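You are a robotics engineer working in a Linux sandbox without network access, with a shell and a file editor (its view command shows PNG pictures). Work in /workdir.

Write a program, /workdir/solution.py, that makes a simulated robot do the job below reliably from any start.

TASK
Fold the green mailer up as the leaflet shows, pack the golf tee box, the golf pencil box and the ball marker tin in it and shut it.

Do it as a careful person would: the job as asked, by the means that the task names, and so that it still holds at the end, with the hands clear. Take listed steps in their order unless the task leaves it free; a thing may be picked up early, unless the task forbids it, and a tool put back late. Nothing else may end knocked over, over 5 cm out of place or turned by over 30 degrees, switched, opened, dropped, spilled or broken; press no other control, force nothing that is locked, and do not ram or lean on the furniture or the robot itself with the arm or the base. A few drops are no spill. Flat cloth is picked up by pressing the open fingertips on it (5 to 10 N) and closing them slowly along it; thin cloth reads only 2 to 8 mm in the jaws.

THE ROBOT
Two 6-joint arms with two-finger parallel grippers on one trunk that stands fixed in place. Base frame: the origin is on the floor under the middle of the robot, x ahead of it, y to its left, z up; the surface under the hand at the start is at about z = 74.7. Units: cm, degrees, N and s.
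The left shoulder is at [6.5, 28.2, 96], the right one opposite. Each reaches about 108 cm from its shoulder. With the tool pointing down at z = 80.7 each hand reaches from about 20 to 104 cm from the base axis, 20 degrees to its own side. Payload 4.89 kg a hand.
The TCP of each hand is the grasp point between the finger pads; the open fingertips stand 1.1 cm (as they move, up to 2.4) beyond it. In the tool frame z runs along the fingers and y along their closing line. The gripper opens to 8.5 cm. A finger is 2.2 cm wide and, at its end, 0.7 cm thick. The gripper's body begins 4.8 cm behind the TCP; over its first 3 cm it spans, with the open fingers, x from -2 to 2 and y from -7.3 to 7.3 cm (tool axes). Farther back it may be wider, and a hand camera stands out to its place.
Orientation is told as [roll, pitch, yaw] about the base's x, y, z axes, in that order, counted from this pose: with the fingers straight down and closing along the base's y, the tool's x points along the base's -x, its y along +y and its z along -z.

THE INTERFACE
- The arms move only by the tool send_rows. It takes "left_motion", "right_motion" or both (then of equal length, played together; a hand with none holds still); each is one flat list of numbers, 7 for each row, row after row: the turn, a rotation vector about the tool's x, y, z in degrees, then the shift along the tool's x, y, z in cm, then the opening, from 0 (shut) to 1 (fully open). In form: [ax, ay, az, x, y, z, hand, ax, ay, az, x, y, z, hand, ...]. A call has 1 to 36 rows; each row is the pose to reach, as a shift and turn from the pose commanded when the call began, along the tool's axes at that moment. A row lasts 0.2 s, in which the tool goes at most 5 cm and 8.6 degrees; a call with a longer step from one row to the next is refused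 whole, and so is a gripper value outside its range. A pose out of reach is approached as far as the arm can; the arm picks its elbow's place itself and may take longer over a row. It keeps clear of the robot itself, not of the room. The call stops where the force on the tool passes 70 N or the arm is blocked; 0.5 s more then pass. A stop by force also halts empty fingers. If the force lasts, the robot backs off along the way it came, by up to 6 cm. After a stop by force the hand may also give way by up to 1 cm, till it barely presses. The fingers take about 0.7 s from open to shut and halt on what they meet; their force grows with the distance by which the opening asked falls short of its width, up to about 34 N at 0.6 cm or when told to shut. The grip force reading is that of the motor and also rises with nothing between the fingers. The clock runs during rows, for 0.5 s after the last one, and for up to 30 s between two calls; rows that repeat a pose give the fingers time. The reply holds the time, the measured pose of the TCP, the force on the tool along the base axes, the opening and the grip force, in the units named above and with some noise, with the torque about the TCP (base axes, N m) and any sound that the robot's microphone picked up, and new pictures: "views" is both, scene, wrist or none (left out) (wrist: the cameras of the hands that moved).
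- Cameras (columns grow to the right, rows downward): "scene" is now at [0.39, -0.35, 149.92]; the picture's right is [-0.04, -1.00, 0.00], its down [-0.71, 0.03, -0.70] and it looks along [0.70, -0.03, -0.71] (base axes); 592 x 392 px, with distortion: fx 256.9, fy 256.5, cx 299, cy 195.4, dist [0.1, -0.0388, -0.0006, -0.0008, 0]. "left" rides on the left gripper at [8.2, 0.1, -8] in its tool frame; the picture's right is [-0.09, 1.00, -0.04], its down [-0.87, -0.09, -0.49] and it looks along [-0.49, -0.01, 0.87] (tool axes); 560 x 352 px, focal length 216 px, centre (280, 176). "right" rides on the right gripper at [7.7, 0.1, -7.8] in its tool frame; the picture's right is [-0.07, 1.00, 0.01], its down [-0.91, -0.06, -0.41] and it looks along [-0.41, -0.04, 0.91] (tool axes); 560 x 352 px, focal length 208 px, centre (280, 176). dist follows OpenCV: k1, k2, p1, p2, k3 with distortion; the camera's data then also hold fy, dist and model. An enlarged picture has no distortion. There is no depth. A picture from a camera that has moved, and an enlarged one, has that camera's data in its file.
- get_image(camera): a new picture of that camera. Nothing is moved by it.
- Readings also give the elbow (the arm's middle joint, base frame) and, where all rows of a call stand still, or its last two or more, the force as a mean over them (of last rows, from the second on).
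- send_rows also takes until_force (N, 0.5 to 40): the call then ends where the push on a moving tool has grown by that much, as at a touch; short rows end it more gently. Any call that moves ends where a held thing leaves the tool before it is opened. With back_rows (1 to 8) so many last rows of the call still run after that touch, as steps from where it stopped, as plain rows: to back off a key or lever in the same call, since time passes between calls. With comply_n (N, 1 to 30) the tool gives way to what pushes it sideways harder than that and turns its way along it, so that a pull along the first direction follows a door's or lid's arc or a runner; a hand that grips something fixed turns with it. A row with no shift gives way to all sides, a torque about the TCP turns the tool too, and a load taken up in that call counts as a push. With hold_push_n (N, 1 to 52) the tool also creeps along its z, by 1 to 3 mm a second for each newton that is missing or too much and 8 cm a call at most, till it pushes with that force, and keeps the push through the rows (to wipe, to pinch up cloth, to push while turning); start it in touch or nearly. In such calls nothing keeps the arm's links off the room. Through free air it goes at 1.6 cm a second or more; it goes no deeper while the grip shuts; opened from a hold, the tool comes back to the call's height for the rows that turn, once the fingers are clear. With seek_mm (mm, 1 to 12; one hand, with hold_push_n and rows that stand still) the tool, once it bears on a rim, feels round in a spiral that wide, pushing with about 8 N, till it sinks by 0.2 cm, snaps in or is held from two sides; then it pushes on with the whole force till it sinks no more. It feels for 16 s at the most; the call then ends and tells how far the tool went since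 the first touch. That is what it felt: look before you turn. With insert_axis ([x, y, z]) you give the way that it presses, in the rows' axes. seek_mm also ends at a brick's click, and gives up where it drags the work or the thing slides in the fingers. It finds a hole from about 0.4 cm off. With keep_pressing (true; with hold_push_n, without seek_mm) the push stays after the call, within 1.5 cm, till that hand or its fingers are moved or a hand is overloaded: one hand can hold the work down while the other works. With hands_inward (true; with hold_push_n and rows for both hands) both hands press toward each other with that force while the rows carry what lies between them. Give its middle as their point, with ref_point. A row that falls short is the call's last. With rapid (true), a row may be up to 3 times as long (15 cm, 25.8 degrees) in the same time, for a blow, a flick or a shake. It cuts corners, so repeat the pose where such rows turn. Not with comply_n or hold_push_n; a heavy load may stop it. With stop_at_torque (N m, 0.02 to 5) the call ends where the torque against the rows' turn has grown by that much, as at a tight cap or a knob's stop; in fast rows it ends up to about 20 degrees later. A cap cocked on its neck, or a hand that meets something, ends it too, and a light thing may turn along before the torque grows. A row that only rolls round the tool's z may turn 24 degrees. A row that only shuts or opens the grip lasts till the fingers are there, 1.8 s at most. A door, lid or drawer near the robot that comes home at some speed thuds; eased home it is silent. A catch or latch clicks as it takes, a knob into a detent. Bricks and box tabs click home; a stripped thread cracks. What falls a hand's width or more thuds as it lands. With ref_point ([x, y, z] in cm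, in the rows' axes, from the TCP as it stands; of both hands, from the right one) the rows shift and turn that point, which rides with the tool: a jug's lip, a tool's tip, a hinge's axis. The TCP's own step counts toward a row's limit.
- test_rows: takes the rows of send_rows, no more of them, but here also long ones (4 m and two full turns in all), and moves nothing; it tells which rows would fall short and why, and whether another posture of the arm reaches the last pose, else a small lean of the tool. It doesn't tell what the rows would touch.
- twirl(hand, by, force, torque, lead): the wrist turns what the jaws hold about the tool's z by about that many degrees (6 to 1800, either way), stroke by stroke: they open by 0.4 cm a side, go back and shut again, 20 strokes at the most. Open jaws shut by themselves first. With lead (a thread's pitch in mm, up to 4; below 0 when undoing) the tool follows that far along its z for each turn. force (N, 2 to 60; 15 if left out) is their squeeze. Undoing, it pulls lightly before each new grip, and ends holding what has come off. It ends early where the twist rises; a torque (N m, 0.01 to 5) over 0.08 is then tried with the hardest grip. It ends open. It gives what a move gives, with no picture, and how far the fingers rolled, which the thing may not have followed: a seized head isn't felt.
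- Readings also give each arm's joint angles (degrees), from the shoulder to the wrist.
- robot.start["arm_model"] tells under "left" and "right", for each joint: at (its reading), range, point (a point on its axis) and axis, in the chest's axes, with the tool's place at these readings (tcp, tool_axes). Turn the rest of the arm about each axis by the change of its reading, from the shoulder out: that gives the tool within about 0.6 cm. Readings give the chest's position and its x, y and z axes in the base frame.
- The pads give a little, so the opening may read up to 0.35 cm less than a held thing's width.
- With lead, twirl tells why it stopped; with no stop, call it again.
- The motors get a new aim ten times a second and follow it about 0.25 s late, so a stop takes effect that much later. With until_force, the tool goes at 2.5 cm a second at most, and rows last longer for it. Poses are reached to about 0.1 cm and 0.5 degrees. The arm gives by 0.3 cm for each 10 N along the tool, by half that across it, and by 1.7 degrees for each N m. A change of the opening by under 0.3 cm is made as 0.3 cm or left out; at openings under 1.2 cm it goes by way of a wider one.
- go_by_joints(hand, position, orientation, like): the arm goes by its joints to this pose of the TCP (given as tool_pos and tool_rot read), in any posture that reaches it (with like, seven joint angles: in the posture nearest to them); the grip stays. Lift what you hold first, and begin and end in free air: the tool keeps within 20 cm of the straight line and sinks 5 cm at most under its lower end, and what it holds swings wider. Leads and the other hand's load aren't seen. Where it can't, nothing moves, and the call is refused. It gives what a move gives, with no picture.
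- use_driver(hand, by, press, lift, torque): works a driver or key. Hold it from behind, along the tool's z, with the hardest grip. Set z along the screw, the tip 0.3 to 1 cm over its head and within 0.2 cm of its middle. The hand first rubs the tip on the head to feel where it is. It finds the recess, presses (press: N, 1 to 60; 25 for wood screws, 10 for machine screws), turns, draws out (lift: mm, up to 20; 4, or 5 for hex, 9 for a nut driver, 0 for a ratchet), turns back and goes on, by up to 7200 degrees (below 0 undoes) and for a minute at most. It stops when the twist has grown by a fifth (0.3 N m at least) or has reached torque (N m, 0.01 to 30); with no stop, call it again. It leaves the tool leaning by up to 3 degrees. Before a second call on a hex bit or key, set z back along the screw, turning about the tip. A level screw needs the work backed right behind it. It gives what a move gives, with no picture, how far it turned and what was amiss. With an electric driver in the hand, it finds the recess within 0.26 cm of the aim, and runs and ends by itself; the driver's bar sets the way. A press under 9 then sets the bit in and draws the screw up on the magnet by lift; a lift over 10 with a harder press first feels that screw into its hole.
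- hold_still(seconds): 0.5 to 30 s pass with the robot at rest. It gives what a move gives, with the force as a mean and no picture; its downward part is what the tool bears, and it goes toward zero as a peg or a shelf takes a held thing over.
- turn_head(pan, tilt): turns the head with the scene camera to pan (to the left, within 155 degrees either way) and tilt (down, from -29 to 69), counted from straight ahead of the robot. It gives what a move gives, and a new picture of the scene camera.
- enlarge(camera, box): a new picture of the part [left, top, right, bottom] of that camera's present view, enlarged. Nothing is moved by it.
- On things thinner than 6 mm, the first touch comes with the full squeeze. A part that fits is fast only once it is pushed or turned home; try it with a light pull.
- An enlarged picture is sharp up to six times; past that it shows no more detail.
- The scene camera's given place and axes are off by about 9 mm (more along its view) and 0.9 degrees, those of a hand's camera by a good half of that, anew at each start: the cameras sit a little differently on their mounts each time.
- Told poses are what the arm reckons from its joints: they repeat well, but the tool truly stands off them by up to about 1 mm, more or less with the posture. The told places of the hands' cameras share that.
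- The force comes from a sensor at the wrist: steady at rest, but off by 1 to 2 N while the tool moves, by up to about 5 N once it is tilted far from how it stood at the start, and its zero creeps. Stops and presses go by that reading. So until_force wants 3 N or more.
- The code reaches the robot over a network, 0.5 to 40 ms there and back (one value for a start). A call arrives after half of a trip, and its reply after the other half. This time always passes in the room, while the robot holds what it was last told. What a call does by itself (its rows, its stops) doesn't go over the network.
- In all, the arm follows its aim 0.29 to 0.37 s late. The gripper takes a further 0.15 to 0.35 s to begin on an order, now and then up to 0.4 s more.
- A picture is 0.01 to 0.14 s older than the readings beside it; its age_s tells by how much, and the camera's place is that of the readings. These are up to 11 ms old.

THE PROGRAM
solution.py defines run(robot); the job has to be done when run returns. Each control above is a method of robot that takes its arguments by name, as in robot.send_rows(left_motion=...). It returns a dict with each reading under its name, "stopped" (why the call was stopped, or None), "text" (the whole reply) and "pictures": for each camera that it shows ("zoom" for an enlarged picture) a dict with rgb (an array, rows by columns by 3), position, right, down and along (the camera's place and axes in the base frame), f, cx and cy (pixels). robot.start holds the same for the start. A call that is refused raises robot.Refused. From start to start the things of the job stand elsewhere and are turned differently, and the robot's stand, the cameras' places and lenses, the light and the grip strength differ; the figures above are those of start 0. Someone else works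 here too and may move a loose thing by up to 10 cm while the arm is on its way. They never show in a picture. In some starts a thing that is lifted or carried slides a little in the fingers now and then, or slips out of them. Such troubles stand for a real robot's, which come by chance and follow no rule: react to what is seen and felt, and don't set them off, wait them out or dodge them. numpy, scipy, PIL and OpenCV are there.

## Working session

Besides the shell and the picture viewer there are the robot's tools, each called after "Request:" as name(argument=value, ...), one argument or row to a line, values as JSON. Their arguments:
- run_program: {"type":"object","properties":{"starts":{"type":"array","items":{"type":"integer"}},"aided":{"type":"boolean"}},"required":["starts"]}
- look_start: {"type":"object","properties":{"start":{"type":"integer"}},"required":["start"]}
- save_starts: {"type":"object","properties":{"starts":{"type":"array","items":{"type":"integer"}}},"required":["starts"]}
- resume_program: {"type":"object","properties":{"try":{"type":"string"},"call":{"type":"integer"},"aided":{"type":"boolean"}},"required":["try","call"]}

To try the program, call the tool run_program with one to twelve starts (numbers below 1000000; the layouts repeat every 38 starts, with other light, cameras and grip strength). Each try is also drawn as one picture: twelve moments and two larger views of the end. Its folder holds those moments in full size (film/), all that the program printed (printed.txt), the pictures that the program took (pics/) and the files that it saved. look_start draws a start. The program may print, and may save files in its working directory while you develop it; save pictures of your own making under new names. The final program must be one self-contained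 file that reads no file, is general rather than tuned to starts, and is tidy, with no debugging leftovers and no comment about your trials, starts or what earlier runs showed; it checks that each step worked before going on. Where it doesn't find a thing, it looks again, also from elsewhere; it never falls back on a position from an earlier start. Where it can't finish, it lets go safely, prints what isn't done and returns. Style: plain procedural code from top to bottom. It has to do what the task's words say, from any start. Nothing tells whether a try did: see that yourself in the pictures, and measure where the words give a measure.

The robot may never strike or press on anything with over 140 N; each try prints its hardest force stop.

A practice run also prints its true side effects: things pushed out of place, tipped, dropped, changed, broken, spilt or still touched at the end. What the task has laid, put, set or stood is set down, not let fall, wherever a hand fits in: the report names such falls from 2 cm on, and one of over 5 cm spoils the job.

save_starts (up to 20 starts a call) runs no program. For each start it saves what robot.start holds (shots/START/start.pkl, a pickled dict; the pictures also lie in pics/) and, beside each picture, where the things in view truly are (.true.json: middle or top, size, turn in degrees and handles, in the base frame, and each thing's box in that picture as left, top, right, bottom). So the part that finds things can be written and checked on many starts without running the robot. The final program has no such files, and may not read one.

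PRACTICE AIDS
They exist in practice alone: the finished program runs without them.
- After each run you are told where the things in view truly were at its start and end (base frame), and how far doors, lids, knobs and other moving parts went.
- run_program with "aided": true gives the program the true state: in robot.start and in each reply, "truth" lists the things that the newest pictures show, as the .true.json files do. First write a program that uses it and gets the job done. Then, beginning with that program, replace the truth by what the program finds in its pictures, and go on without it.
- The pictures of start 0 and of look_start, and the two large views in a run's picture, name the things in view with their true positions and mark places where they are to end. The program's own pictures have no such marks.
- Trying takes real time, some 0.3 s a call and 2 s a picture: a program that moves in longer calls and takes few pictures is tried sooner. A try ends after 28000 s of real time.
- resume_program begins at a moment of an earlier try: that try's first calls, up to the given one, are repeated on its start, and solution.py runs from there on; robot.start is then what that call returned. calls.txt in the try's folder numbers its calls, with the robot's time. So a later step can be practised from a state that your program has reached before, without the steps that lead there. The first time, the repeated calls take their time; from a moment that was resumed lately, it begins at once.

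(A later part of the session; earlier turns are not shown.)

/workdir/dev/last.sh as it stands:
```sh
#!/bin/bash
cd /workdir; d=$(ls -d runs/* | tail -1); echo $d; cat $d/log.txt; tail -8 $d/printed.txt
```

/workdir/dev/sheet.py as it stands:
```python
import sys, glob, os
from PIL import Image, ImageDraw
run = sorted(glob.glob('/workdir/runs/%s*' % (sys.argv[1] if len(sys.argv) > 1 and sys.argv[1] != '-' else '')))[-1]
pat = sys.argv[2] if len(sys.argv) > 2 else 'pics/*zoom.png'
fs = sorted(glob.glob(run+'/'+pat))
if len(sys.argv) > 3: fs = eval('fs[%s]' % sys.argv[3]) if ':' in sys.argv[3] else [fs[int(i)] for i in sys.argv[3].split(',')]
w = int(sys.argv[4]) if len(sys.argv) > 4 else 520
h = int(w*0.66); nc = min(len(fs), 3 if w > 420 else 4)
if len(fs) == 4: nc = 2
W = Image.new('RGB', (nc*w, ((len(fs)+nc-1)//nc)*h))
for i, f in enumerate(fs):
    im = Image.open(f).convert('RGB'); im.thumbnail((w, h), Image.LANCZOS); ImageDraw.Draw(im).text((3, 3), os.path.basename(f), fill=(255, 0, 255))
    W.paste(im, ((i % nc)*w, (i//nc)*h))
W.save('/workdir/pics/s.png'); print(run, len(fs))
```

```bash
cd /workdir; dev/last.sh; python3 dev/sheet.py - 'pics/*zoom.png' -12: 380
```

```text
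runs/028_start2
wing 160 #144 L w0.32 F-0,0,7 R w0.00 F3,2,3 M-0.1,0.0,0.1 -85 t0 RLW=152 L=-3
wing 170 #146 L w0.32 F-0,1,6 R w0.00 F3,1,2 M-0.1,0.0,0.1 -85 t0 RLW=160 L=-4
wing 176 #148 L w0.32 F-0,1,7 R w0.00 F2,2,2 M-0.1,0.0,0.1 -85 t0 RLW=165 L=-4
wing rel #151 L w0.29 F1,1,7 R w0.00 F-0,0,-0 M0.0,0.0,0.1 -85 t0 RLW=99
wing 160 #160 L w0.00 F-0,-0,-2 R w3.36 F0,-0,8 M2.6,1.3,1.0 -97 t9 RLW=83
wing 170 #162 L w0.00 F-0,-0,-2 R w3.36 F0,-0,9 M2.6,1.3,0.9 -97 t8 RLW=83
wing 176 #164 L w0.00 F-1,-1,-1 R w3.36 F0,-1,9 M2.6,1.3,1.0 -97 t9 RLW=83
wing rel #167 L w0.00 F0,0,0 R w3.36 F-0,-1,8 M2.6,1.3,1.0 -97 t9 RLW=83
  stop stopped in row 2 (right hand): the held thing left the tool; the commanded pose is now the
wings #170 L w0.00 F0,0,0 R w0.00 F-1,0,1 M2.5,1.5,0.1 -98 t0 RLW=83
hold #173 L w0.00 F-0,0,0 R w0.00 F2,-0,23 M0.0,0.0,0.1 -98 t0 RLW=83
45 #176 L w0.00 F0,4,0 R w0.00 F1,0,22 M0.0,-0.1,0.1 -97 t0 RLW=90 L=42
85 #178 L w0.00 F1,2,3 R w0.00 F2,-0,22 M0.0,-0.1,0.1 -97 t0 RLW=92 L=82 LLW=-26
83 60 #183 L w0.00 F0,-5,3 R w0.00 F2,2,22 M-0.0,0.1,0.1 -98 t0 TF=40 RLW=92 L=87
72 84 #186 L w0.00 F-0,-2,1 R w0.00 F1,4,21 M0.0,0.4,0.1 -100 t0 TF=24 RLW=92 L=88 LLW=-30
52 103 #189 L w0.00 F0,0,-0 R w0.00 F1,4,22 M0.0,0.4,0.1 -100 t0 RLW=92 TF=20 L=75 LLW=-23
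48 112 #191 L w0.00 F-1,0,-0 R w0.00 F1,4,22 M0.0,0.4,0.1 -100 t0 RLW=92 TF=20 L=73 LLW=-22
61 116 #195 L w0.00 F-0,1,1 R w0.00 F1,4,22 M0.0,0.4,0.1 -100 t0 TF=18 RLW=92 L=84 LLW=-28
rel #197 L w0.00 F-0,1,0 R w0.00 F2,4,21 M0.0,0.4,0.1 -100 t0 TF=18 RLW=92 L=81 LLW=-26
shut #199 L w0.00 F1,2,5 R w0.00 F1,4,22 M0.0,0.4,0.1 -100 t0 L=88 RLW=92 TF=17 LLW=-30
end #204 L w0.00 F0,1,1 R w0.00 F-0,0,0 M0.0,0.4,0.1 -100 t0 LLW=-15 RLW=92 TF=17
/workdir/runs/028_start2 12
```

View /workdir/pics/s.png

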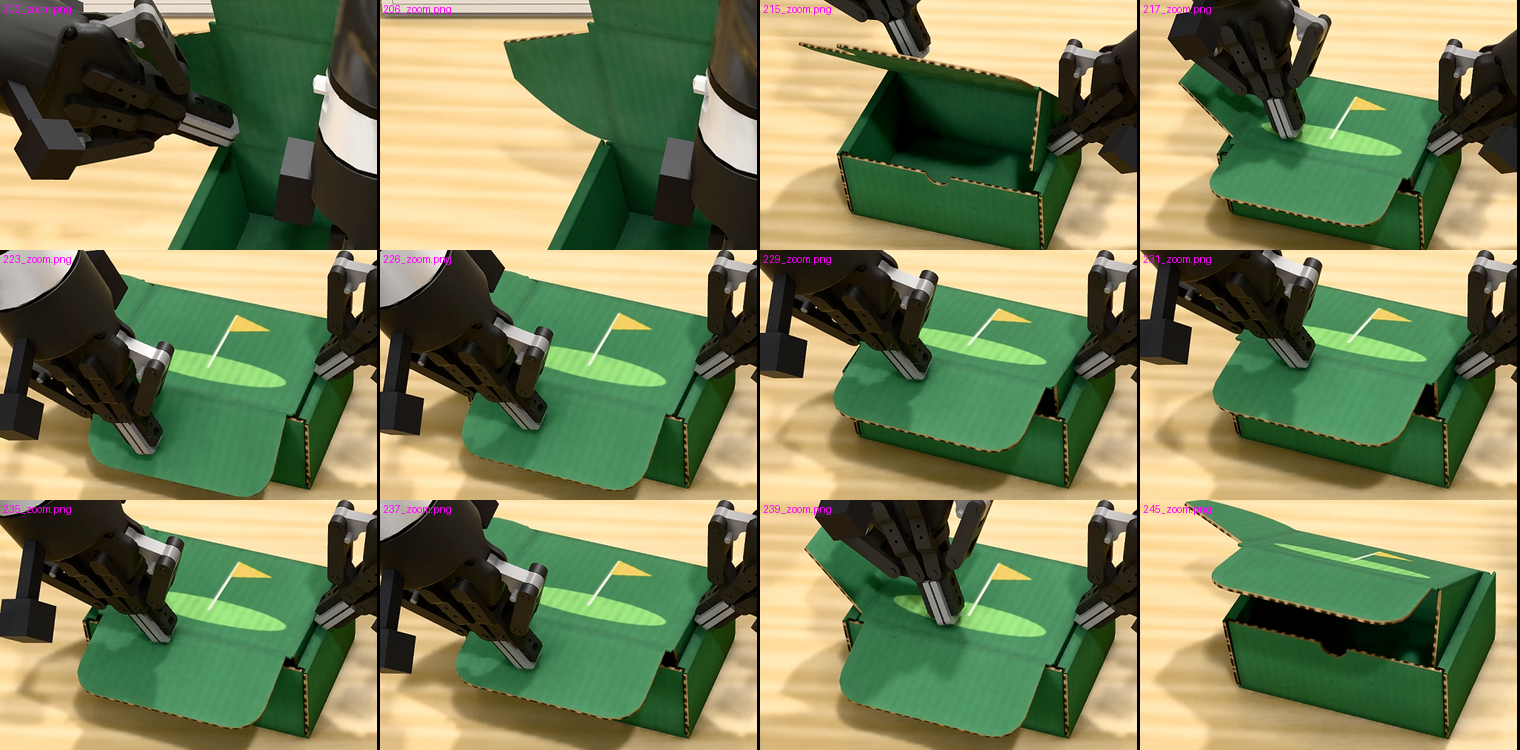

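```bash
cd /workdir/dev; ls; cat lib1.py; echo ------; cat steps.py
```

```text
e1.py
e2.py
e3.py
e4.py
e5.py
geom.py
last.sh
lib0.py
lib1.py
lid.py
mk.sh
r1.py
rect.py
sheet.py
steps.py
util.py
import numpy as np, json, cv2
from scipy.spatial.transform import Rotation as Rot, Slerp
np.set_printoptions(precision=2, suppress=True, linewidth=200)
DOWN = np.diag([-1.0, 1.0, -1.0])
HANDS = ('left', 'right')
S = {}

def rv(v): return Rot.from_rotvec(np.radians(np.asarray(v, float))).as_matrix()
def rz(a): return rv([0, 0, a])
def tip_len(w): return 1.1 + np.sqrt(5.715**2 - (w/2 - 0.544)**2) - 4.35

def measured(h, r=None):
    r = r or S['last']
    return np.array(r[h+'_tool_pos']), Rot.from_euler('xyz', r[h+'_tool_rot'], degrees=True).as_matrix() @ DOWN

def init(robot):
    S['robot'] = robot; S['last'] = robot.start; S['T'] = {}
    for h in HANDS:
        p, R = measured(h)
        S[h] = (p, R, min(8.5, max(0, robot.start[h+'_grip_width'])))
    note(robot.start)

def note(r):
    for l in r.get('text', '').split('\n'):
        if 'sound' in l or 'hear' in l or 'click' in l or 'thud' in l: print('  >>', l[:150], r.get('sound'))
    for t in r.get('truth') or []:
        S['T'][t['name'].replace('green mailer ', '')] = t
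    S['fresh'] = [t['name'].replace('green mailer ', '') for t in r.get('truth') or []]

def box_from_truth():
    m = S['T']['green mailer']; c = np.array(m['centre'])
    S['B'] = rz(m['yaw']); S['O'] = np.array([c[0], c[1], m['foot_top_z'][0] if 'O' not in S else S['O'][2]])

def short(n): return ''.join(w[0] for w in n.split()).upper()
def show(tag=''):
    r = S['last']; B = S['B']; O = S['O']
    s = '%s #%d' % (tag, S.get('calls', 0))
    for h in HANDS:
        s += ' %s w%.2f F%s' % (h[0].upper(), r[h+'_grip_width'], ','.join('%.0f' % x for x in force(h)))
    m = S['T'].get('green mailer')
    if m: s += ' M%s %.0f t%s' % (','.join('%.1f' % x for x in (np.array(m['centre']) - O) @ B), m['yaw'], m['tilt'])
    s += ' ' + ' '.join('%s=%.0f' % (short(n), S['T'][n]['now']) for n in S['fresh'] if abs(S['T'][n].get('now', 0)) > 2.5 and (abs(S['T'][n]['now']-90) > 5.5 or 'lid' in n or 'tuck' in n))
    if r.get('stopped'): s += ' STOP:' + str(r['stopped'])[:60]
    for l in r['text'].split('\n'):
        if 'short' in l: s += ' |' + l[:150]
    print(' '.join(s.split()))

def ori(close_az, lean_az=0, lean=0):
    """box frame; tool y along azimuth close_az; the wrist leans toward azimuth lean_az"""
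    a = np.radians(lean_az)
    return rv(lean*np.array([-np.sin(a), np.cos(a), 0])) @ rz(close_az - 90) @ DOWN

def P(tip, R, w, off=(0, 0, 0)):
    Rw = S['B'] @ R
    return (S['O'] + S['B'] @ np.asarray(tip, float) - Rw @ (np.array([0, 0, tip_len(w)]) + off), Rw, w)

def split(R):
    """swing (rotation vector) and twist of a tool orientation, degrees"""
    up = -R[:, 2]; ax = np.cross([0, 0, 1], up); n = np.linalg.norm(ax)
    sw = ax/max(n, 1e-9)*np.degrees(np.arctan2(n, up[2])); T = rv(-sw) @ R @ DOWN
    return np.array([sw[0], sw[1], np.degrees(np.arctan2(T[1, 0], T[0, 0]))])
def join(q): return rv([q[0], q[1], 0]) @ rz(q[2]) @ DOWN

def move(left=None, right=None, step=4.0, turn=8.0, **kw):
    paths = {h: ([p] if isinstance(p, tuple) else list(p)) for h, p in (('left', left), ('right', right)) if p is not None}
    n = max(len(p) for p in paths.values())
    dense = {h: [] for h in paths}
    prev = {h: S[h] for h in paths}
    for i in range(n):
        nxt = {h: p[min(i, len(p)-1)] for h, p in paths.items()}
        k = 1; q = {}
        for h in paths:
            q[h] = split(prev[h][1]), split(nxt[h][1]); d = q[h][1]-q[h][0]
            k = max(k, int(np.ceil(np.linalg.norm(nxt[h][0]-prev[h][0])/step - 1e-6)), int(np.ceil((np.hypot(d[0], d[1])*.6+max(abs(d[2]), .4*np.hypot(d[0], d[1])))/turn*1.05 - 1e-6)))
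        for h in paths:
            for j in range(1, k+1):
                f = j/k
                dense[h].append((prev[h][0]*(1-f)+nxt[h][0]*f, join(q[h][0]*(1-f)+q[h][1]*f), prev[h][2]*(1-f)+nxt[h][2]*f))
        prev = nxt
    total = len(next(iter(dense.values())))
    for a in range(0, total, 36):
        args = {}
        for h in paths:
            p0, R0, _ = S[h]; rows = []
            for p, R, w in dense[h][a:a+36]:
                rows += list(Rot.from_matrix(R0.T @ R).as_rotvec(degrees=True)) + list(R0.T @ (p-p0)) + [min(1, max(0, w/8.5))]
            args[h+'_motion'] = [float(x) for x in rows]
        r = S['robot'].send_rows(**args, **kw); S['calls'] = S.get('calls', 0)+1
        S['last'] = r; note(r)
        for h in paths: S[h] = dense[h][a:a+36][-1]
        want = {h: S[h] for h in HANDS}
        for h in HANDS:
            if r['stopped'] or h in paths and ('hold_push_n' in kw or 'comply_n' in kw or h+' hand out of reach' in r['text']):
                S[h] = (*measured(h), S[h][2])
        if r['stopped']: print('  stop', r['stopped'][:90])
        if r['stopped'] and 'held thing left' in r['stopped'] and not kw:
            i = a + int(r['stopped'].split('row ')[1].split()[0].strip(':'))
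            return move(step=step, turn=turn, **{h: dense[h][min(i, total-1):] if h in paths else want[h] for h in HANDS})
        if r['stopped']: break
    return r
def feel(h): wait(0.5); return force(h)
def force(h): return np.array(S['last'][h+'_contact_force']) @ S['B']
def go(hand, path, **kw): return move(**{hand: path}, **kw)
def other(h): return 'left' if h == 'right' else 'right'

def wait(t):
    r = S['robot'].hold_still(seconds=t); S['calls'] = S.get('calls', 0)+1; S['last'] = r; note(r); return r

def project(cam, X):
    d = np.asarray(X) - cam['position']; z = d @ cam['along']
    x, y = d @ cam['right']/z, d @ cam['down']/z
    if 'dist' in cam:
        k = cam['dist']; r2 = x*x+y*y; g = 1+k[0]*r2+k[1]*r2*r2
        x, y = x*g, y*g
    return np.array([cam['cx']+cam['f']*x, cam['cy']+cam.get('fy', cam['f'])*y]), z

def snap(at=(0, 0, 3), half=18, cam='scene'):
    if cam != 'scene' or 'scam' not in S:
        c = S['robot'].get_image(camera=cam)['pictures'][cam]; S['calls'] = S.get('calls', 0)+1
        if cam == 'scene': S['scam'] = c
    else: c = S['scam']
    (x, y), z = project(c, S['O'] + S['B'] @ np.asarray(at, float)); d = half*c['f']/z
    H, W = c['rgb'].shape[:2]
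    r = S['robot'].enlarge(camera=cam, box=[int(max(0, x-d)), int(max(0, y-d*.66)), int(min(W, x+d)), int(min(H, y+d*.66))]); note(r); S['calls'] = S.get('calls', 0)+1
    return r['pictures']['zoom']

def print(*a):
    with open('log.txt', 'a') as f: f.write(' '.join(str(x) for x in a) + '\n')

def tip_now(h, off=(0, 0, 0)):
    p, R = measured(h)
    return (p + R @ (np.array([0, 0, tip_len(S[h][2])]) + off) - S['O']) @ S['B']
------
SIDE = {'left': -1, 'right': 1}
UP = np.array([0, 0, 1.0])
def cs(a): return np.cos(np.radians(a)), np.sin(np.radians(a))
def reach(R, d, half=(1.1, 0.42)):
    """how far a fingertip's end face extends along d from its middle"""
    k = R.T @ d; return abs(k[0])*half[0] + abs(k[1])*half[1]

def park(h): return P([SIDE[h]*24, -6, 20], ori(180), 0)

def hold_pose(h): 
    s = SIDE[h]; return (s*2.5, -0.3), ori(180+90*s, 90-90*s, 18)

def hold(h, at, R, push=30, z=0.3):
    t = np.array([at[0], at[1], z + reach(R, -UP)])
    go(h, [P(t - R[:, 2]*12, R, 0)] + [P(t + UP*0.6, R, 0)]); f0 = force(h)
    p = t - UP*push*0.035; stiff = np.array([45, 45, 22])
    for _ in range(3):
        go(h, P(p, R, 0), step=0.4); e = force(h) - f0 - UP*push
        if np.abs(e).max() < 3: break
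        p = p + np.clip(e/stiff, -.6, .6)
    S[h+'_hold'] = (t, R)

def unhold(h):
    t, R = S[h+'_hold']
    go(h, [P(t + UP*z, R, 0) for z in (-.6, 0, .6)] + [P(t - R[:, 2]*12, R, 0)])

def hook(h, edge, inward_az, close_az, sg, length, push, lift, lean=48, feed=.04, dbg=None):
    """one finger lifts a flat edge by friction and ends under it"""
    L = rz(inward_az-90); R0 = ori(close_az); w = 8.5; inward = L[:, 1]
    def at(d, z, yaw=4, roll=-2, lean=2, x=1.1, up=0):
        R = L @ rv([lean, 0, 0]) @ rz(sg*yaw) @ rv([0, -sg*roll, 0]) @ L.T @ R0
        p = np.r_[edge, z] + L @ [sg*(x-1.1), d + length - np.sqrt(length**2 - min(z, 4)**2), 0]
        return P(p, R, w, R0.T @ L @ [sg*x, -w/2, up])
    go(h, [at(-2, 8), at(-1, 1.5)] + [at(-.8, .6)]); f0 = force(h)
    z = -.1
    for _ in range(3):
        go(h, at(-.8, z), step=.3); f = (force(h)-f0)[2]
        if f > 1: break
        z -= .15
    z += (f-.7)/22; d = push/25
    for _ in range(5):
        go(h, at(d, z), step=.3); f = -(force(h)-f0) @ inward
        if f > push*.5: break
        d += .2
    d += (push-f)/22; print('  hook z %.2f d %.2f f %.1f' % (z, d, f))
    path = [at(d+feed, z+lift*.5, 4, 3), at(d+2*feed, z+lift, 4, 18), at(d+2.5*feed, z+lift+.1, -4, 18, 6, -1.1, .7), at(d+3*feed, z+lift+.4, -4, 8, 25, -1.1, .7), at(d+3*feed+.1, z+lift+.6, -3, 0, lean, -1.1, .7), at(d+2*feed, z+lift+1.3, 0, 0, lean, -1.1, 1.8)]
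    if dbg:
        s = ''
        for p in path: go(h, p, step=.4, turn=4); s += ' '+dbg()
        print(s)
    else: go(h, path, step=.4, turn=4)

def finger(p, n, R, w, sy):
    """pose in which the tip of the finger on the tool's sy side touches the face whose mid-plane passes p, pushing along n"""
    return P(p - n*(.15+reach(R, n, (1.1, .21))), R, w, (0, sy*(w/2+.21), 0))

def front_wall():
    hold('left', (-2.5, 2.5), ori(135, 135, 22))
    hook('right', (2.5, -12.92), 90, 270, -1, 7.27, 7, .9); show('hooked')
    def push(a):
        c, s = cs(a); r = np.interp(a, (25, 60), (5.8, 5.3))
        R = rv([np.interp(a, (25, 120), (48, 5)), 0, 0]) @ rv([0, np.interp(a, (25, 70), (0, 14)), 0]) @ ori(270)
        gap = np.interp(a, (25, 50), (.6, 0)); n = np.array([0, s, c])
        return finger(np.array([3.6, -5.65-r*c, .15+r*s]) - n*gap, n, R, np.interp(a, (30, 100), (8.5, 4.5)), 1)
    go('right', [push(a) for a in range(25, 146, 10)], step=1)
    go('right', push(155), step=.4); show('over'); wait(30); show('over')
    go('right', [push(a) for a in range(135, 64, -10)] + [P([5, -7, 15], ori(270, 0, 14), 8), park('right')], step=2)
    show('front done'); unhold('left'); go('left', park('left'))

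def handle(h, w=0, tilt=0, up=0, roll=0):
    """the hand on the front wall, which is tipped outward by tilt about its crease and raised by up"""
    s = SIDE[h]; T = rv([tilt, 0, 0])
    Q = rv([0, s*roll, 0]); c = np.array([s*24, 0, 0])
    return P(c + Q @ (np.array([s*4.4, -5.65, .15+up]) + T @ [0, 0, 4.3] - c), Q @ T @ ori(180+90*s, 90-90*s, 12), w)

def take(h, tilt=0):
    go(h, [handle(h, 5, tilt, 9), handle(h, 5, tilt)], step=3); go(h, [handle(h, 2.5, tilt), handle(h, 1, tilt)] + [handle(h, 0, tilt)]*3)

def leave(h, tilt=0):
    go(h, [handle(h, 0, tilt), handle(h, 2, tilt), handle(h, 5, tilt), handle(h, 5, tilt, 8)], step=3)

def back_wall():
    take('right', 7)
    R = ori(180, 180, 55)
    def jaw(u, z, w=8.5): return P([u, 26.3, z], R, w, (0, w/2, 0))
    go('left', [jaw(-9, 12), jaw(-8.3, 1.3)])
    go('right', handle('right', 0, 7, 0, 12), step=1.5)
    go('left', jaw(-4.7, 1.3), step=2)
    go('right', handle('right', 0, 12), step=1.5)
    go('left', [jaw(-4.7, 1.3, w) for w in np.linspace(8, 2.0, 12)]); show('pinch')
    leave('right', 12)
    hold('right', (3, -1), ori(270, 0, 18), 20); show('held')
    go('left', [jaw(-4.7, 1.3, w) for w in np.linspace(2.5, 8.5, 12)])
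    def push(a, u=-5.2):
        c, s = cs(a); n = np.array([0, -s, c]); R = ori(np.interp(a, (0, 90), (180, 90)), 180, np.interp(a, (90, 140), (45, 30)))
        return finger(np.array([u, 5.65+20.6*c, .15+20.6*s]) - n*np.interp(a, (0, 70), (1.5, 0)), n, R, 8.5, 1)
    go('left', [push(a) for a in range(12, 73, 6)], step=2); show('72')
    go('left', [push(a) for a in range(66, 23, -6)] + [push(24, -16)], step=2.5); show('back')
    unhold('right'); hold('right', (14.8, 0), ori(180, 0, 42), 25)
    def rod(a, r=20.6, u=-4.5, gap=0):
        c, s = cs(a); n = np.array([0, -s, c]); R = rv([-np.interp(a, (100, 130), (0, 12)), 0, 0]) @ ori(180, 180, np.interp(a, (90, 130), (55, 30)))
        return P(np.array([u, 5.65+r*c, .15+r*s]) - n*(.15+gap+reach(R, n)), R, 0)
    go('left', [rod(12, u=-11)]*3 + [rod(12)] + [rod(a) for a in range(20, 131, 10)] + [rod(130, 8, -3)], step=2.5); snap((0, 4, 4), 25); show('130')
    for a in (140, 148, 154):
        go('left', rod(a, 7, -3), step=.5); snap((0, 4, 4), 25); show('%d' % a)
    wait(30); wait(30)
    go('left', [rod(135, 7, -3), rod(125, 9, -3), rod(125)] + [rod(a) for a in range(115, 74, -10)], step=2.5); show('rel')
    go('left', [rod(75, u=-20), park('left')]); unhold('right'); go('right', park('right')); snap((0, 0, 5), 28); show('back done')

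def ears(h):
    s = SIDE[h]
    for t in (-1, 1):
        def push(a, back=0, out=0):
            c, sn = cs(a); n = np.array([-s*sn, -t*c, 0])
            R = rz(-s*np.interp(a, (60, 140), (0, 12))*(t > 0)) @ ori(180, 90-90*s, 56); r = np.interp(a, (40, 90), (4.0, 3.6))
            return P(np.array([s*(8.5+r*c+out), t*(5.65-r*sn), 1.8]) - n*(.15+back+reach(R, n)), R, 0)
        go(h, [push(0, 2, 7), push(0, 2)])
        go(h, [push(a) for a in range(0, 151, 10)], step=1); snap((0, 0, 5), 22); show('ear'); wait(8)
        go(h, [push(a) for a in range(140, 49, -15)] + [push(50, 0, 7)], step=2); show('ear rel')

def side(h, skip=False):
    s = SIDE[h]; o = other(h)
    def rod(u, z, lean, v=-2): return P([s*u, v, z], ori(180, 90-90*s, lean), 0)
    def push(hinge, r, a, lean, v, gap=0):
        c, sn = cs(a); n = np.array([-s*sn, 0, c]); R = ori(180, 90-90*s, lean)
        return P(np.array([s*(hinge[0]+r*c), v, hinge[1]+r*sn]) - n*(.15+gap+reach(R, n)), R, 0)
    if not skip:
        go(h, [rod(26.5, 10, 55), rod(26.5, 4, 55)])
        go(o, handle(o, 0, 0, 0, 11), step=1.5); show('roll')
        go(h, rod(21, 4, 55), step=2)
        go(o, handle(o, 0, 0, -.3), step=1); show('down')
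        go(h, [push((8.83, .15), 12.6, a, np.interp(a, (40, 90), (55, 40)), -2, np.interp(a, (0, 40), (1.5, 0))) for a in range(30, 91, 6)], step=1.5); show('up')
    go(h, [push((np.interp(a, (90, 180), (8.83, 8.4)), np.interp(a, (90, 180), (8.1, 7.9))), 4.8, a, np.interp(a, (90, 180), (40, 10)), np.interp(a, (90, 180), (-2, -.5))) for a in range(100, 181, 10)], step=1); show('over')
    def jaws(ui, uo, z, lean=0): return P([s*(ui+uo)/2, -.5+lean*.2, z], ori(180, 270, lean), uo-ui)
    go(h, [jaws(3.6, uo, 8.2) for uo in np.linspace(4.5, 12, 10)] + [jaws(3.6, 12, 8.2)]*2); show('open')
    go(h, [jaws(4, 12, 6.6), jaws(4, 12, 6.6)] + [jaws(4.1, uo, 6.0) for uo in np.linspace(11.5, 9.1, 6)] + [jaws(5.3, 9.1, 4.3, 8), jaws(6.6, 9.1, 3.2, 20)], step=.4); show('w2.5')
    go(h, [jaws(9.05-w, 9.05, z, 20) for w, z in ((2, 3.4), (1.6, 3.7), (1.3, 4))] + [jaws(8.49, 8.49, 4.2, 20)]*3); show('w0')
    for z in (2, 1, 0, -.5, -1):
        go(h, jaws(8.49, 8.49, z, 20), step=.25); show('slide %.1f %s' % (z, tip_now(h)))
    snap((0, 0, 5), 22)
    go(h, [jaws(7.5, 9.5, 2.8, 20)]*3 + [jaws(7.5, 9.5, 10, 20), park(h)]); show('side done')
```

```bash
cd /workdir/dev; cat lid.py; echo ------; cat r1.py; echo ------; cat geom.py; echo -----; cat mk.sh last.sh sheet.py util.py
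```

```text
def wing(h):
    s = SIDE[h]
    def push(a, back=0, out=0):
        c, sn = cs(a); n = np.array([-s*sn, -c, 0])
        R = rz(-s*np.interp(a, (60, 140), (0, 15))) @ ori(180, 90-90*s, 56)
        return P(np.array([s*(7.7+4.6*c+out), 5.65-4.6*sn, 13.2]) - n*(.15+back+reach(R, n)), R, 0)
    go(h, [push(0, -6, 7), push(0, 2, 7), push(0, 2)])
    go(h, [push(a) for a in range(0, 151, 10)], step=1)
    for a in (160, 170, 176): go(h, push(a), step=.5); snap((s*5, 5, 13), 12); show('wing %d' % a)
    wait(30)
    go(h, [push(a) for a in range(160, 59, -15)] + [push(60, 0, 7), park(h)], step=2); snap((s*5, 5, 13), 12); show('wing rel')

def lid_point(phi, T, r):
    """point and inward normal on the lid (r<0) or tuck (r>0), r from their crease"""
    c, s = cs(phi); c2, s2 = cs(phi + T*(r > 0))
    return np.array([0, 5.65-10.97*s-r*s2, 7.43+10.97*c+r*c2]), np.array([0, -c2, -s2])

def shut():
    R = ori(270, 0, 22); t = np.array([8.5-1.1*cs(22)[0], 0, 7.6])
    R = ori(180, 0, 40); hold('right', (8.35, 0), R, 22, 7.6); show('hold')
    def push(phi, T, r, lean, side=20, gap=0, u=-2):
        p, n = lid_point(phi, T, r); R = rv([lean, 0, 0]) @ ori(180, 180, side)
        return P(p + [u, 0, 0] - n*(.15+gap+reach(R, n, (0, .42))), R, 0, (-1.1 if r > 0 or lean < -90+phi+5 else 1.1, 0, 0))
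    def back(phi, gap=0, u=-3):
        p, n = lid_point(phi, 0, -2); R = rv([-15, 0, 0]) @ ori(180, 180, np.interp(phi, (0, 60), (50, 20)))
        return P(p + [u, 0, 0] - n*(.15+gap+reach(R, n)), R, 0)
    go('left', [back(0, -8, -16), back(0, 3, -16), back(0, 3)])
    go('left', [back(a) for a in range(0, 46, 5)], step=1); snap((0, 0, 8), 16); show('45')
    go('left', [back(a) for a in range(50, 86, 5)], step=1); snap((0, 0, 8), 16); show('85')
    go('left', push(86, 0, 4.2, -10), step=1)
    for phi, T, lean in ((88, 20, -5), (86, 40, 0), (83, 60, 5), (79, 72, 10), (72, 84, 12), (62, 95, 12), (52, 103, 12), (48, 112, 12), (48, 120, 12), (56, 120, 12), (61, 116, 12)):
        go('left', push(phi, T, 4.2, lean), step=.5)
        if T in (60, 84, 103, 112, 116): snap((0, -3, 8), 14); show('%d %d' % (phi, T))
    go('left', push(61, 116, 4.2, 12, gap=3), step=.7); snap((0, -3, 8), 14); show('rel')
    go('left', [P([-2, -8, 17], ori(180, 180, 20), 0)] + [back(a, u=-1) for a in range(45, 91, 5)] + [back(92, u=-1)], step=1); snap((0, -3, 8), 14); show('shut'); wait(10)
    go('left', [back(80), park('left')]); unhold('right'); go('right', park('right')); snap((0, -3, 8), 14); show('end')
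------
def run(robot):
    init(robot); box_from_truth(); S['O'][2] = 74.9; S['calls'] = 136
    take('left'); go('left', handle('left', 0, 0, -.3)); wing('right'); leave('left'); go('left', park('left'))
    take('right'); go('right', handle('right', 0, 0, -.3)); wing('left'); leave('right'); go('right', park('right')); show('wings'); box_from_truth()
    shut()
------
import numpy as np, cv2
from scipy.spatial.transform import Rotation as Rot
np.set_printoptions(precision=2, suppress=True, linewidth=200)
def rv(v): return Rot.from_rotvec(np.radians(np.asarray(v, float))).as_matrix()
def rz(a): return rv([0, 0, a])
def tip_len(w): return np.sqrt(5.715**2 - (w/2 - 0.544)**2) - 3.25
def sym(h): return h + [(-u, v) for u, v in h[::-1]]
PAN = {'base': (None, None, None, sym([(8.83, -5.65), (8.83, 5.65)])),
 'front': ('base', (0, -5.65), (-1, 0), sym([(8.5, -12.92), (8.5, -5.65)])),
 'back': ('base', (0, 5.65), (1, 0), sym([(8.5, 5.65), (8.5, 12.93)])),
 'lid': ('back', (0, 12.93), (1, 0), sym([(7.7, 12.93), (7.7, 23.9)])),
 'tuck': ('lid', (0, 23.9), (1, 0), sym([(7.17, 23.9), (7.17, 28.4), (6.5, 29.9), (5.1, 30.45)]))}
for n, s in (('L', -1), ('R', 1)):
    m = lambda pts, t=1: [(s*u, t*v) for u, v in pts]
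    ear = [(8.5, 6.03), (13.1, 6.03), (13.5, 6.43), (13.5, 11.15), (11.05, 12.5), (8.5, 12.68)]
    PAN[n+'fe'] = ('front', (s*8.5, 0), (0, -s), m(ear, -1)); PAN[n+'be'] = ('back', (s*8.5, 0), (0, -s), m(ear))
    PAN[n+'out'] = ('base', (s*8.83, 0), (0, -s), m([(8.83, -5.73), (16.13, -5.73), (16.13, 5.73), (8.83, 5.73)]))
    PAN[n+'top'] = (n+'out', (s*16.13, 0), (0, -s), m([(16.13, -5.3), (16.81, -5.3), (16.81, 5.3), (16.13, 5.3)]))
    PAN[n+'in'] = (n+'top', (s*16.81, 0), (0, -s), m([(16.81, -5.3), (23.7, -4.98), (23.7, 4.98), (16.81, 5.3)]))
    PAN[n+'wing'] = ('lid', (s*7.7, 0), (0, -s), m([(7.7, 13.15), (8.65, 13.27), (9.7, 13.62), (10.8, 14.3), (11.95, 15.25), (13.3, 16.85), (13.86, 17.9), (13.86, 21.0), (7.7, 23.25)]))
def frames(A):
    F = {}
    for n, (par, h, ax, _) in PAN.items():
        if par is None: F[n] = (np.eye(3), np.zeros(3)); continue
        R = rv(np.r_[ax, 0]*A.get(n, 0)); h = np.r_[h, .15]; Rp, tp = F[par]
        F[n] = (Rp @ R, Rp @ (h - R @ h) + tp)
    return F
SAMP = {}
for n, (_, _, _, poly) in PAN.items():
    q = np.array(poly, 'f4'); pts = [(u, v) for u in np.arange(q[:, 0].min(), q[:, 0].max(), .35) for v in np.arange(q[:, 1].min(), q[:, 1].max(), .35) if cv2.pointPolygonTest(q, (float(u), float(v)), False) >= 0]
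    for a, b in zip(q, np.roll(q, -1, 0)): pts += list(np.linspace(a, b, int(np.linalg.norm(a-b)/.2)+2))
    SAMP[n] = np.c_[np.array(pts), np.full(len(pts), .15)]
def prims(w):
    """name, kind, data in the tool frame"""
    t = tip_len(w); out = []
    for s in (-1, 1):
        fp = np.array([w/2+.73, t-4.45]); d = fp-[1.27, -7.69]; a = np.arctan2(d[1], d[0]) - np.arctan2(4.35, 3.706)
        el = np.array([3.06, -8.33]) + np.array([[np.cos(a), -np.sin(a)], [np.sin(a), np.cos(a)]]) @ [3.4, -.9]; cj = fp+[1.79, -.64]
        Y = lambda p: np.array([s*p[0], p[1]])
        out += [('pad', 'box', (np.array([0, s*(w/2+.35), t-1.9]), np.array([1.1, .35, 1.9]))),
                ('fing', 'box', (np.array([0, s*(w/2+.95), t-2.6]), np.array([.75, .35, 1.9]))),
                ('foll', 'link', (Y(fp), Y(cj), .6, 1.35)), ('coup', 'link', (Y(cj), Y(el), .6, 1.3)),
                ('driv', 'link', (Y(el), Y([3.06, -8.33]), .6, .7)), ('spring', 'link', (Y(fp), Y([1.27, -7.69]), .6, 1.95))]
    out += [('palm', 'link', (np.array([-1.2, -7.8]), np.array([1.2, -7.8]), 3.0, 1.95)),
            ('body', 'cyl', (-30, -10.3, 3.9)), ('sbox', 'box', (np.array([-4.4, 0, -11]), np.array([.95, 1.5, 2.2]))),
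            ('cam', 'cap', (np.array([8.8, 0, -9.5]), np.array([8.8, 0, -9.6]), 2.2)), ('brk', 'cap', (np.array([4, 0, -12.5]), np.array([8, 0, -10.3]), .7))]
    return out
def segd(P, a, b):
    t = np.clip((P-a) @ (b-a)/max(1e-9, (b-a) @ (b-a)), 0, 1); return np.linalg.norm(P-a-t[:, None]*(b-a), axis=1)
def sd(kind, d, P):
    if kind == 'cap': return segd(P, d[0], d[1])-d[2]
    if kind == 'box': q = np.abs(P-d[0])-d[1]
    if kind == 'link': q = np.c_[segd(P[:, 1:], d[0], d[1])-d[2], np.abs(P[:, 0])-d[3]]
    if kind == 'cyl': q = np.c_[np.hypot(P[:, 0], P[:, 1])-d[2], np.abs(P[:, 2]-(d[0]+d[1])/2)-(d[1]-d[0])/2]
_C = {}
def cloud(w):
    w = round(w, 1)
    if w not in _C:
        G = np.stack(np.meshgrid(np.arange(-6.05, 11.5, .55), np.arange(-7.7, 7.8, .35), np.arange(tip_len(w), -30, -.5)), -1).reshape(-1, 3)
        d = np.min([sd(k, x, G) for _, k, x in prims(w)], 0); _C[w] = G[(d < .08) & (d > -.45)]
    return _C[w]
def clear(pose, A, lim=1.0, other=None, extra={}):
    """pose=(tcp,R,w) in the box frame"""
    p, R, w = pose; F = frames(A); pr = prims(w); out = []
    sets = {n: SAMP[n] @ F[n][0].T + F[n][1] for n in PAN}; sets.update(extra)
    if other is not None: sets['HAND'] = cloud(other[2]) @ other[1].T + other[0]
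    for n, X in sets.items():
        P = (X-p) @ R; d = sorted((sd(k, x, P).min()-.15, m) for m, k, x in pr)
        if d[0][0] < (lim if n != 'HAND' else 3):
            nx = [e for e in d if e[1] not in ('pad', 'fing')][0]
            out.append('%s:%s %.1f' % (n, d[0][1], d[0][0]) + (' (%s %.1f)' % nx[::-1] if nx[0] < lim and nx != d[0] else ''))
    c = cloud(w); z = (c[c[:, 2] < -2] @ R.T + p)[:, 2].min()
    if z < 2: out.append('TABLE %.1f' % z)
    return '; '.join(out)
# arm: returns joint angles and link points for a world pose (usual posture)
def ik(hand, p, R):
    s = 1 if hand == 'left' else -1; M = np.diag([1, s, 1.]); p = M @ p; z = M @ R[:, 2]; x = M @ R[:, 0]
    w2 = p - 24.2*z; base = np.array([6, 42, 96.]); d = w2-base; r = np.hypot(d[0], d[1])
    if r < 13.4: return None
    az = np.arctan2(d[1], d[0]) + np.arcsin(13.33/r); e = np.array([np.cos(az), np.sin(az), 0]); n = np.array([-np.sin(az), np.cos(az), 0])
    a5 = np.cross(z, n); a5 /= np.linalg.norm(a5); w1 = w2-9.97*a5; q = w1-base; a, b = q @ e, q[2]; D = np.hypot(a, b)
    if D > 81.7: return None
    el = np.arccos(np.clip((D*D-42.5**2-39.22**2)/(2*42.5*39.22), -1, 1)); sh = np.arctan2(a, b)-np.arctan2(39.22*np.sin(el), 42.5+39.22*np.cos(el))
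    j4 = sh+el+np.arctan2(a5[2], a5 @ e); j5 = np.arccos(z @ n); j6 = np.arctan2(np.cross(-a5, x) @ -z, -a5 @ x)
    E = base+42.5*(np.sin(sh)*e+[0, 0, np.cos(sh)])
    return np.degrees([-az, sh, el, j4, j5, j6]), [M @ v for v in (base-13.8*n, E-13.8*n, E, w1+12.7*n, w1+15*n, w1, w1-2*a5, w2)], D
if __name__ == '__main__':
    D = np.diag([-1., 1, -1]); E = lambda a: Rot.from_euler('xyz', a, degrees=True).as_matrix() @ D
    print(ik('left', np.array([32.84, 22.27, 78.47]), E([-0.1, 0.1, -78.8]))[0], [12.6, 5.6, 149.6, 155.2, 90.1, -66.2])
    print(ik('right', np.array([49.17, 16.88, 77.76]), E([0.0, 34.8, -78.9]))[0], [32.7, 44.3, 98.5, 157.2, 57.9, 115.8])
    from util import *
    fs = sorted(glob.glob('/workdir/runs/003_start19/pics/*zoom.png')); ims = []
    for f, w, roll in zip(fs, (0, 0, 8.5), (0, 90, 0)):
        c = load(f); p = np.array([45., 15., 100.]); a = p-c['position']; a /= np.linalg.norm(a); y = np.cross([0, 0, 1], a); y /= np.linalg.norm(y)
        R = np.c_[-a, y, np.cross(-a, y)] @ rz(roll); X = cloud(w) @ R.T + p - c['position']; z = X @ c['along']
        uv = np.c_[c['cx']+c['f']*(X@c['right'])/z, c['cy']+c['f']*(X@c['down'])/z]; im = np.clip(c['rgb']*1.8, 0, 255).astype('u1')
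        dark = cv2.blur((c['rgb'].max(2).astype(int)-c['rgb'].min(2) < 22).astype('f4'), (3, 3))
        sc = lambda o: dark[np.clip(uv[:, 1]+o[1], 0, 390).astype(int), np.clip(uv[:, 0]+o[0], 0, 590).astype(int)][cloud(w)[:, 2] > -11].sum()
        o = max([(i, j) for i in range(-40, 40, 2) for j in range(-40, 40, 2)], key=sc)
        for x, y in uv+o: cv2.circle(im, (int(x), int(y)), 0, (255, 0, 0))
        ims.append(im[:390, 40:500])
    Image.fromarray(np.hstack(ims)).save('/workdir/pics/s.png')
-----
#!/bin/bash
cd /workdir/dev; cat "$@" > ../solution.py; python3 -m py_compile ../solution.py
#!/bin/bash
cd /workdir; d=$(ls -d runs/* | tail -1); echo $d; cat $d/log.txt; tail -8 $d/printed.txt
import sys, glob, os
from PIL import Image, ImageDraw
run = sorted(glob.glob('/workdir/runs/%s*' % (sys.argv[1] if len(sys.argv) > 1 and sys.argv[1] != '-' else '')))[-1]
pat = sys.argv[2] if len(sys.argv) > 2 else 'pics/*zoom.png'
fs = sorted(glob.glob(run+'/'+pat))
if len(sys.argv) > 3: fs = eval('fs[%s]' % sys.argv[3]) if ':' in sys.argv[3] else [fs[int(i)] for i in sys.argv[3].split(',')]
w = int(sys.argv[4]) if len(sys.argv) > 4 else 520
h = int(w*0.66); nc = min(len(fs), 3 if w > 420 else 4)
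if len(fs) == 4: nc = 2
W = Image.new('RGB', (nc*w, ((len(fs)+nc-1)//nc)*h))
for i, f in enumerate(fs):
    im = Image.open(f).convert('RGB'); im.thumbnail((w, h), Image.LANCZOS); ImageDraw.Draw(im).text((3, 3), os.path.basename(f), fill=(255, 0, 255))
    W.paste(im, ((i % nc)*w, (i//nc)*h))
W.save('/workdir/pics/s.png'); print(run, len(fs))
import json, numpy as np, cv2, glob
from PIL import Image
np.set_printoptions(precision=2, suppress=True, linewidth=200)
def load(f):
    c = {k: (np.array(v) if isinstance(v, list) else v) for k, v in json.load(open(f[:-4]+'.json')).items()}
    c['rgb'] = np.array(Image.open(f).convert('RGB')); return c
```

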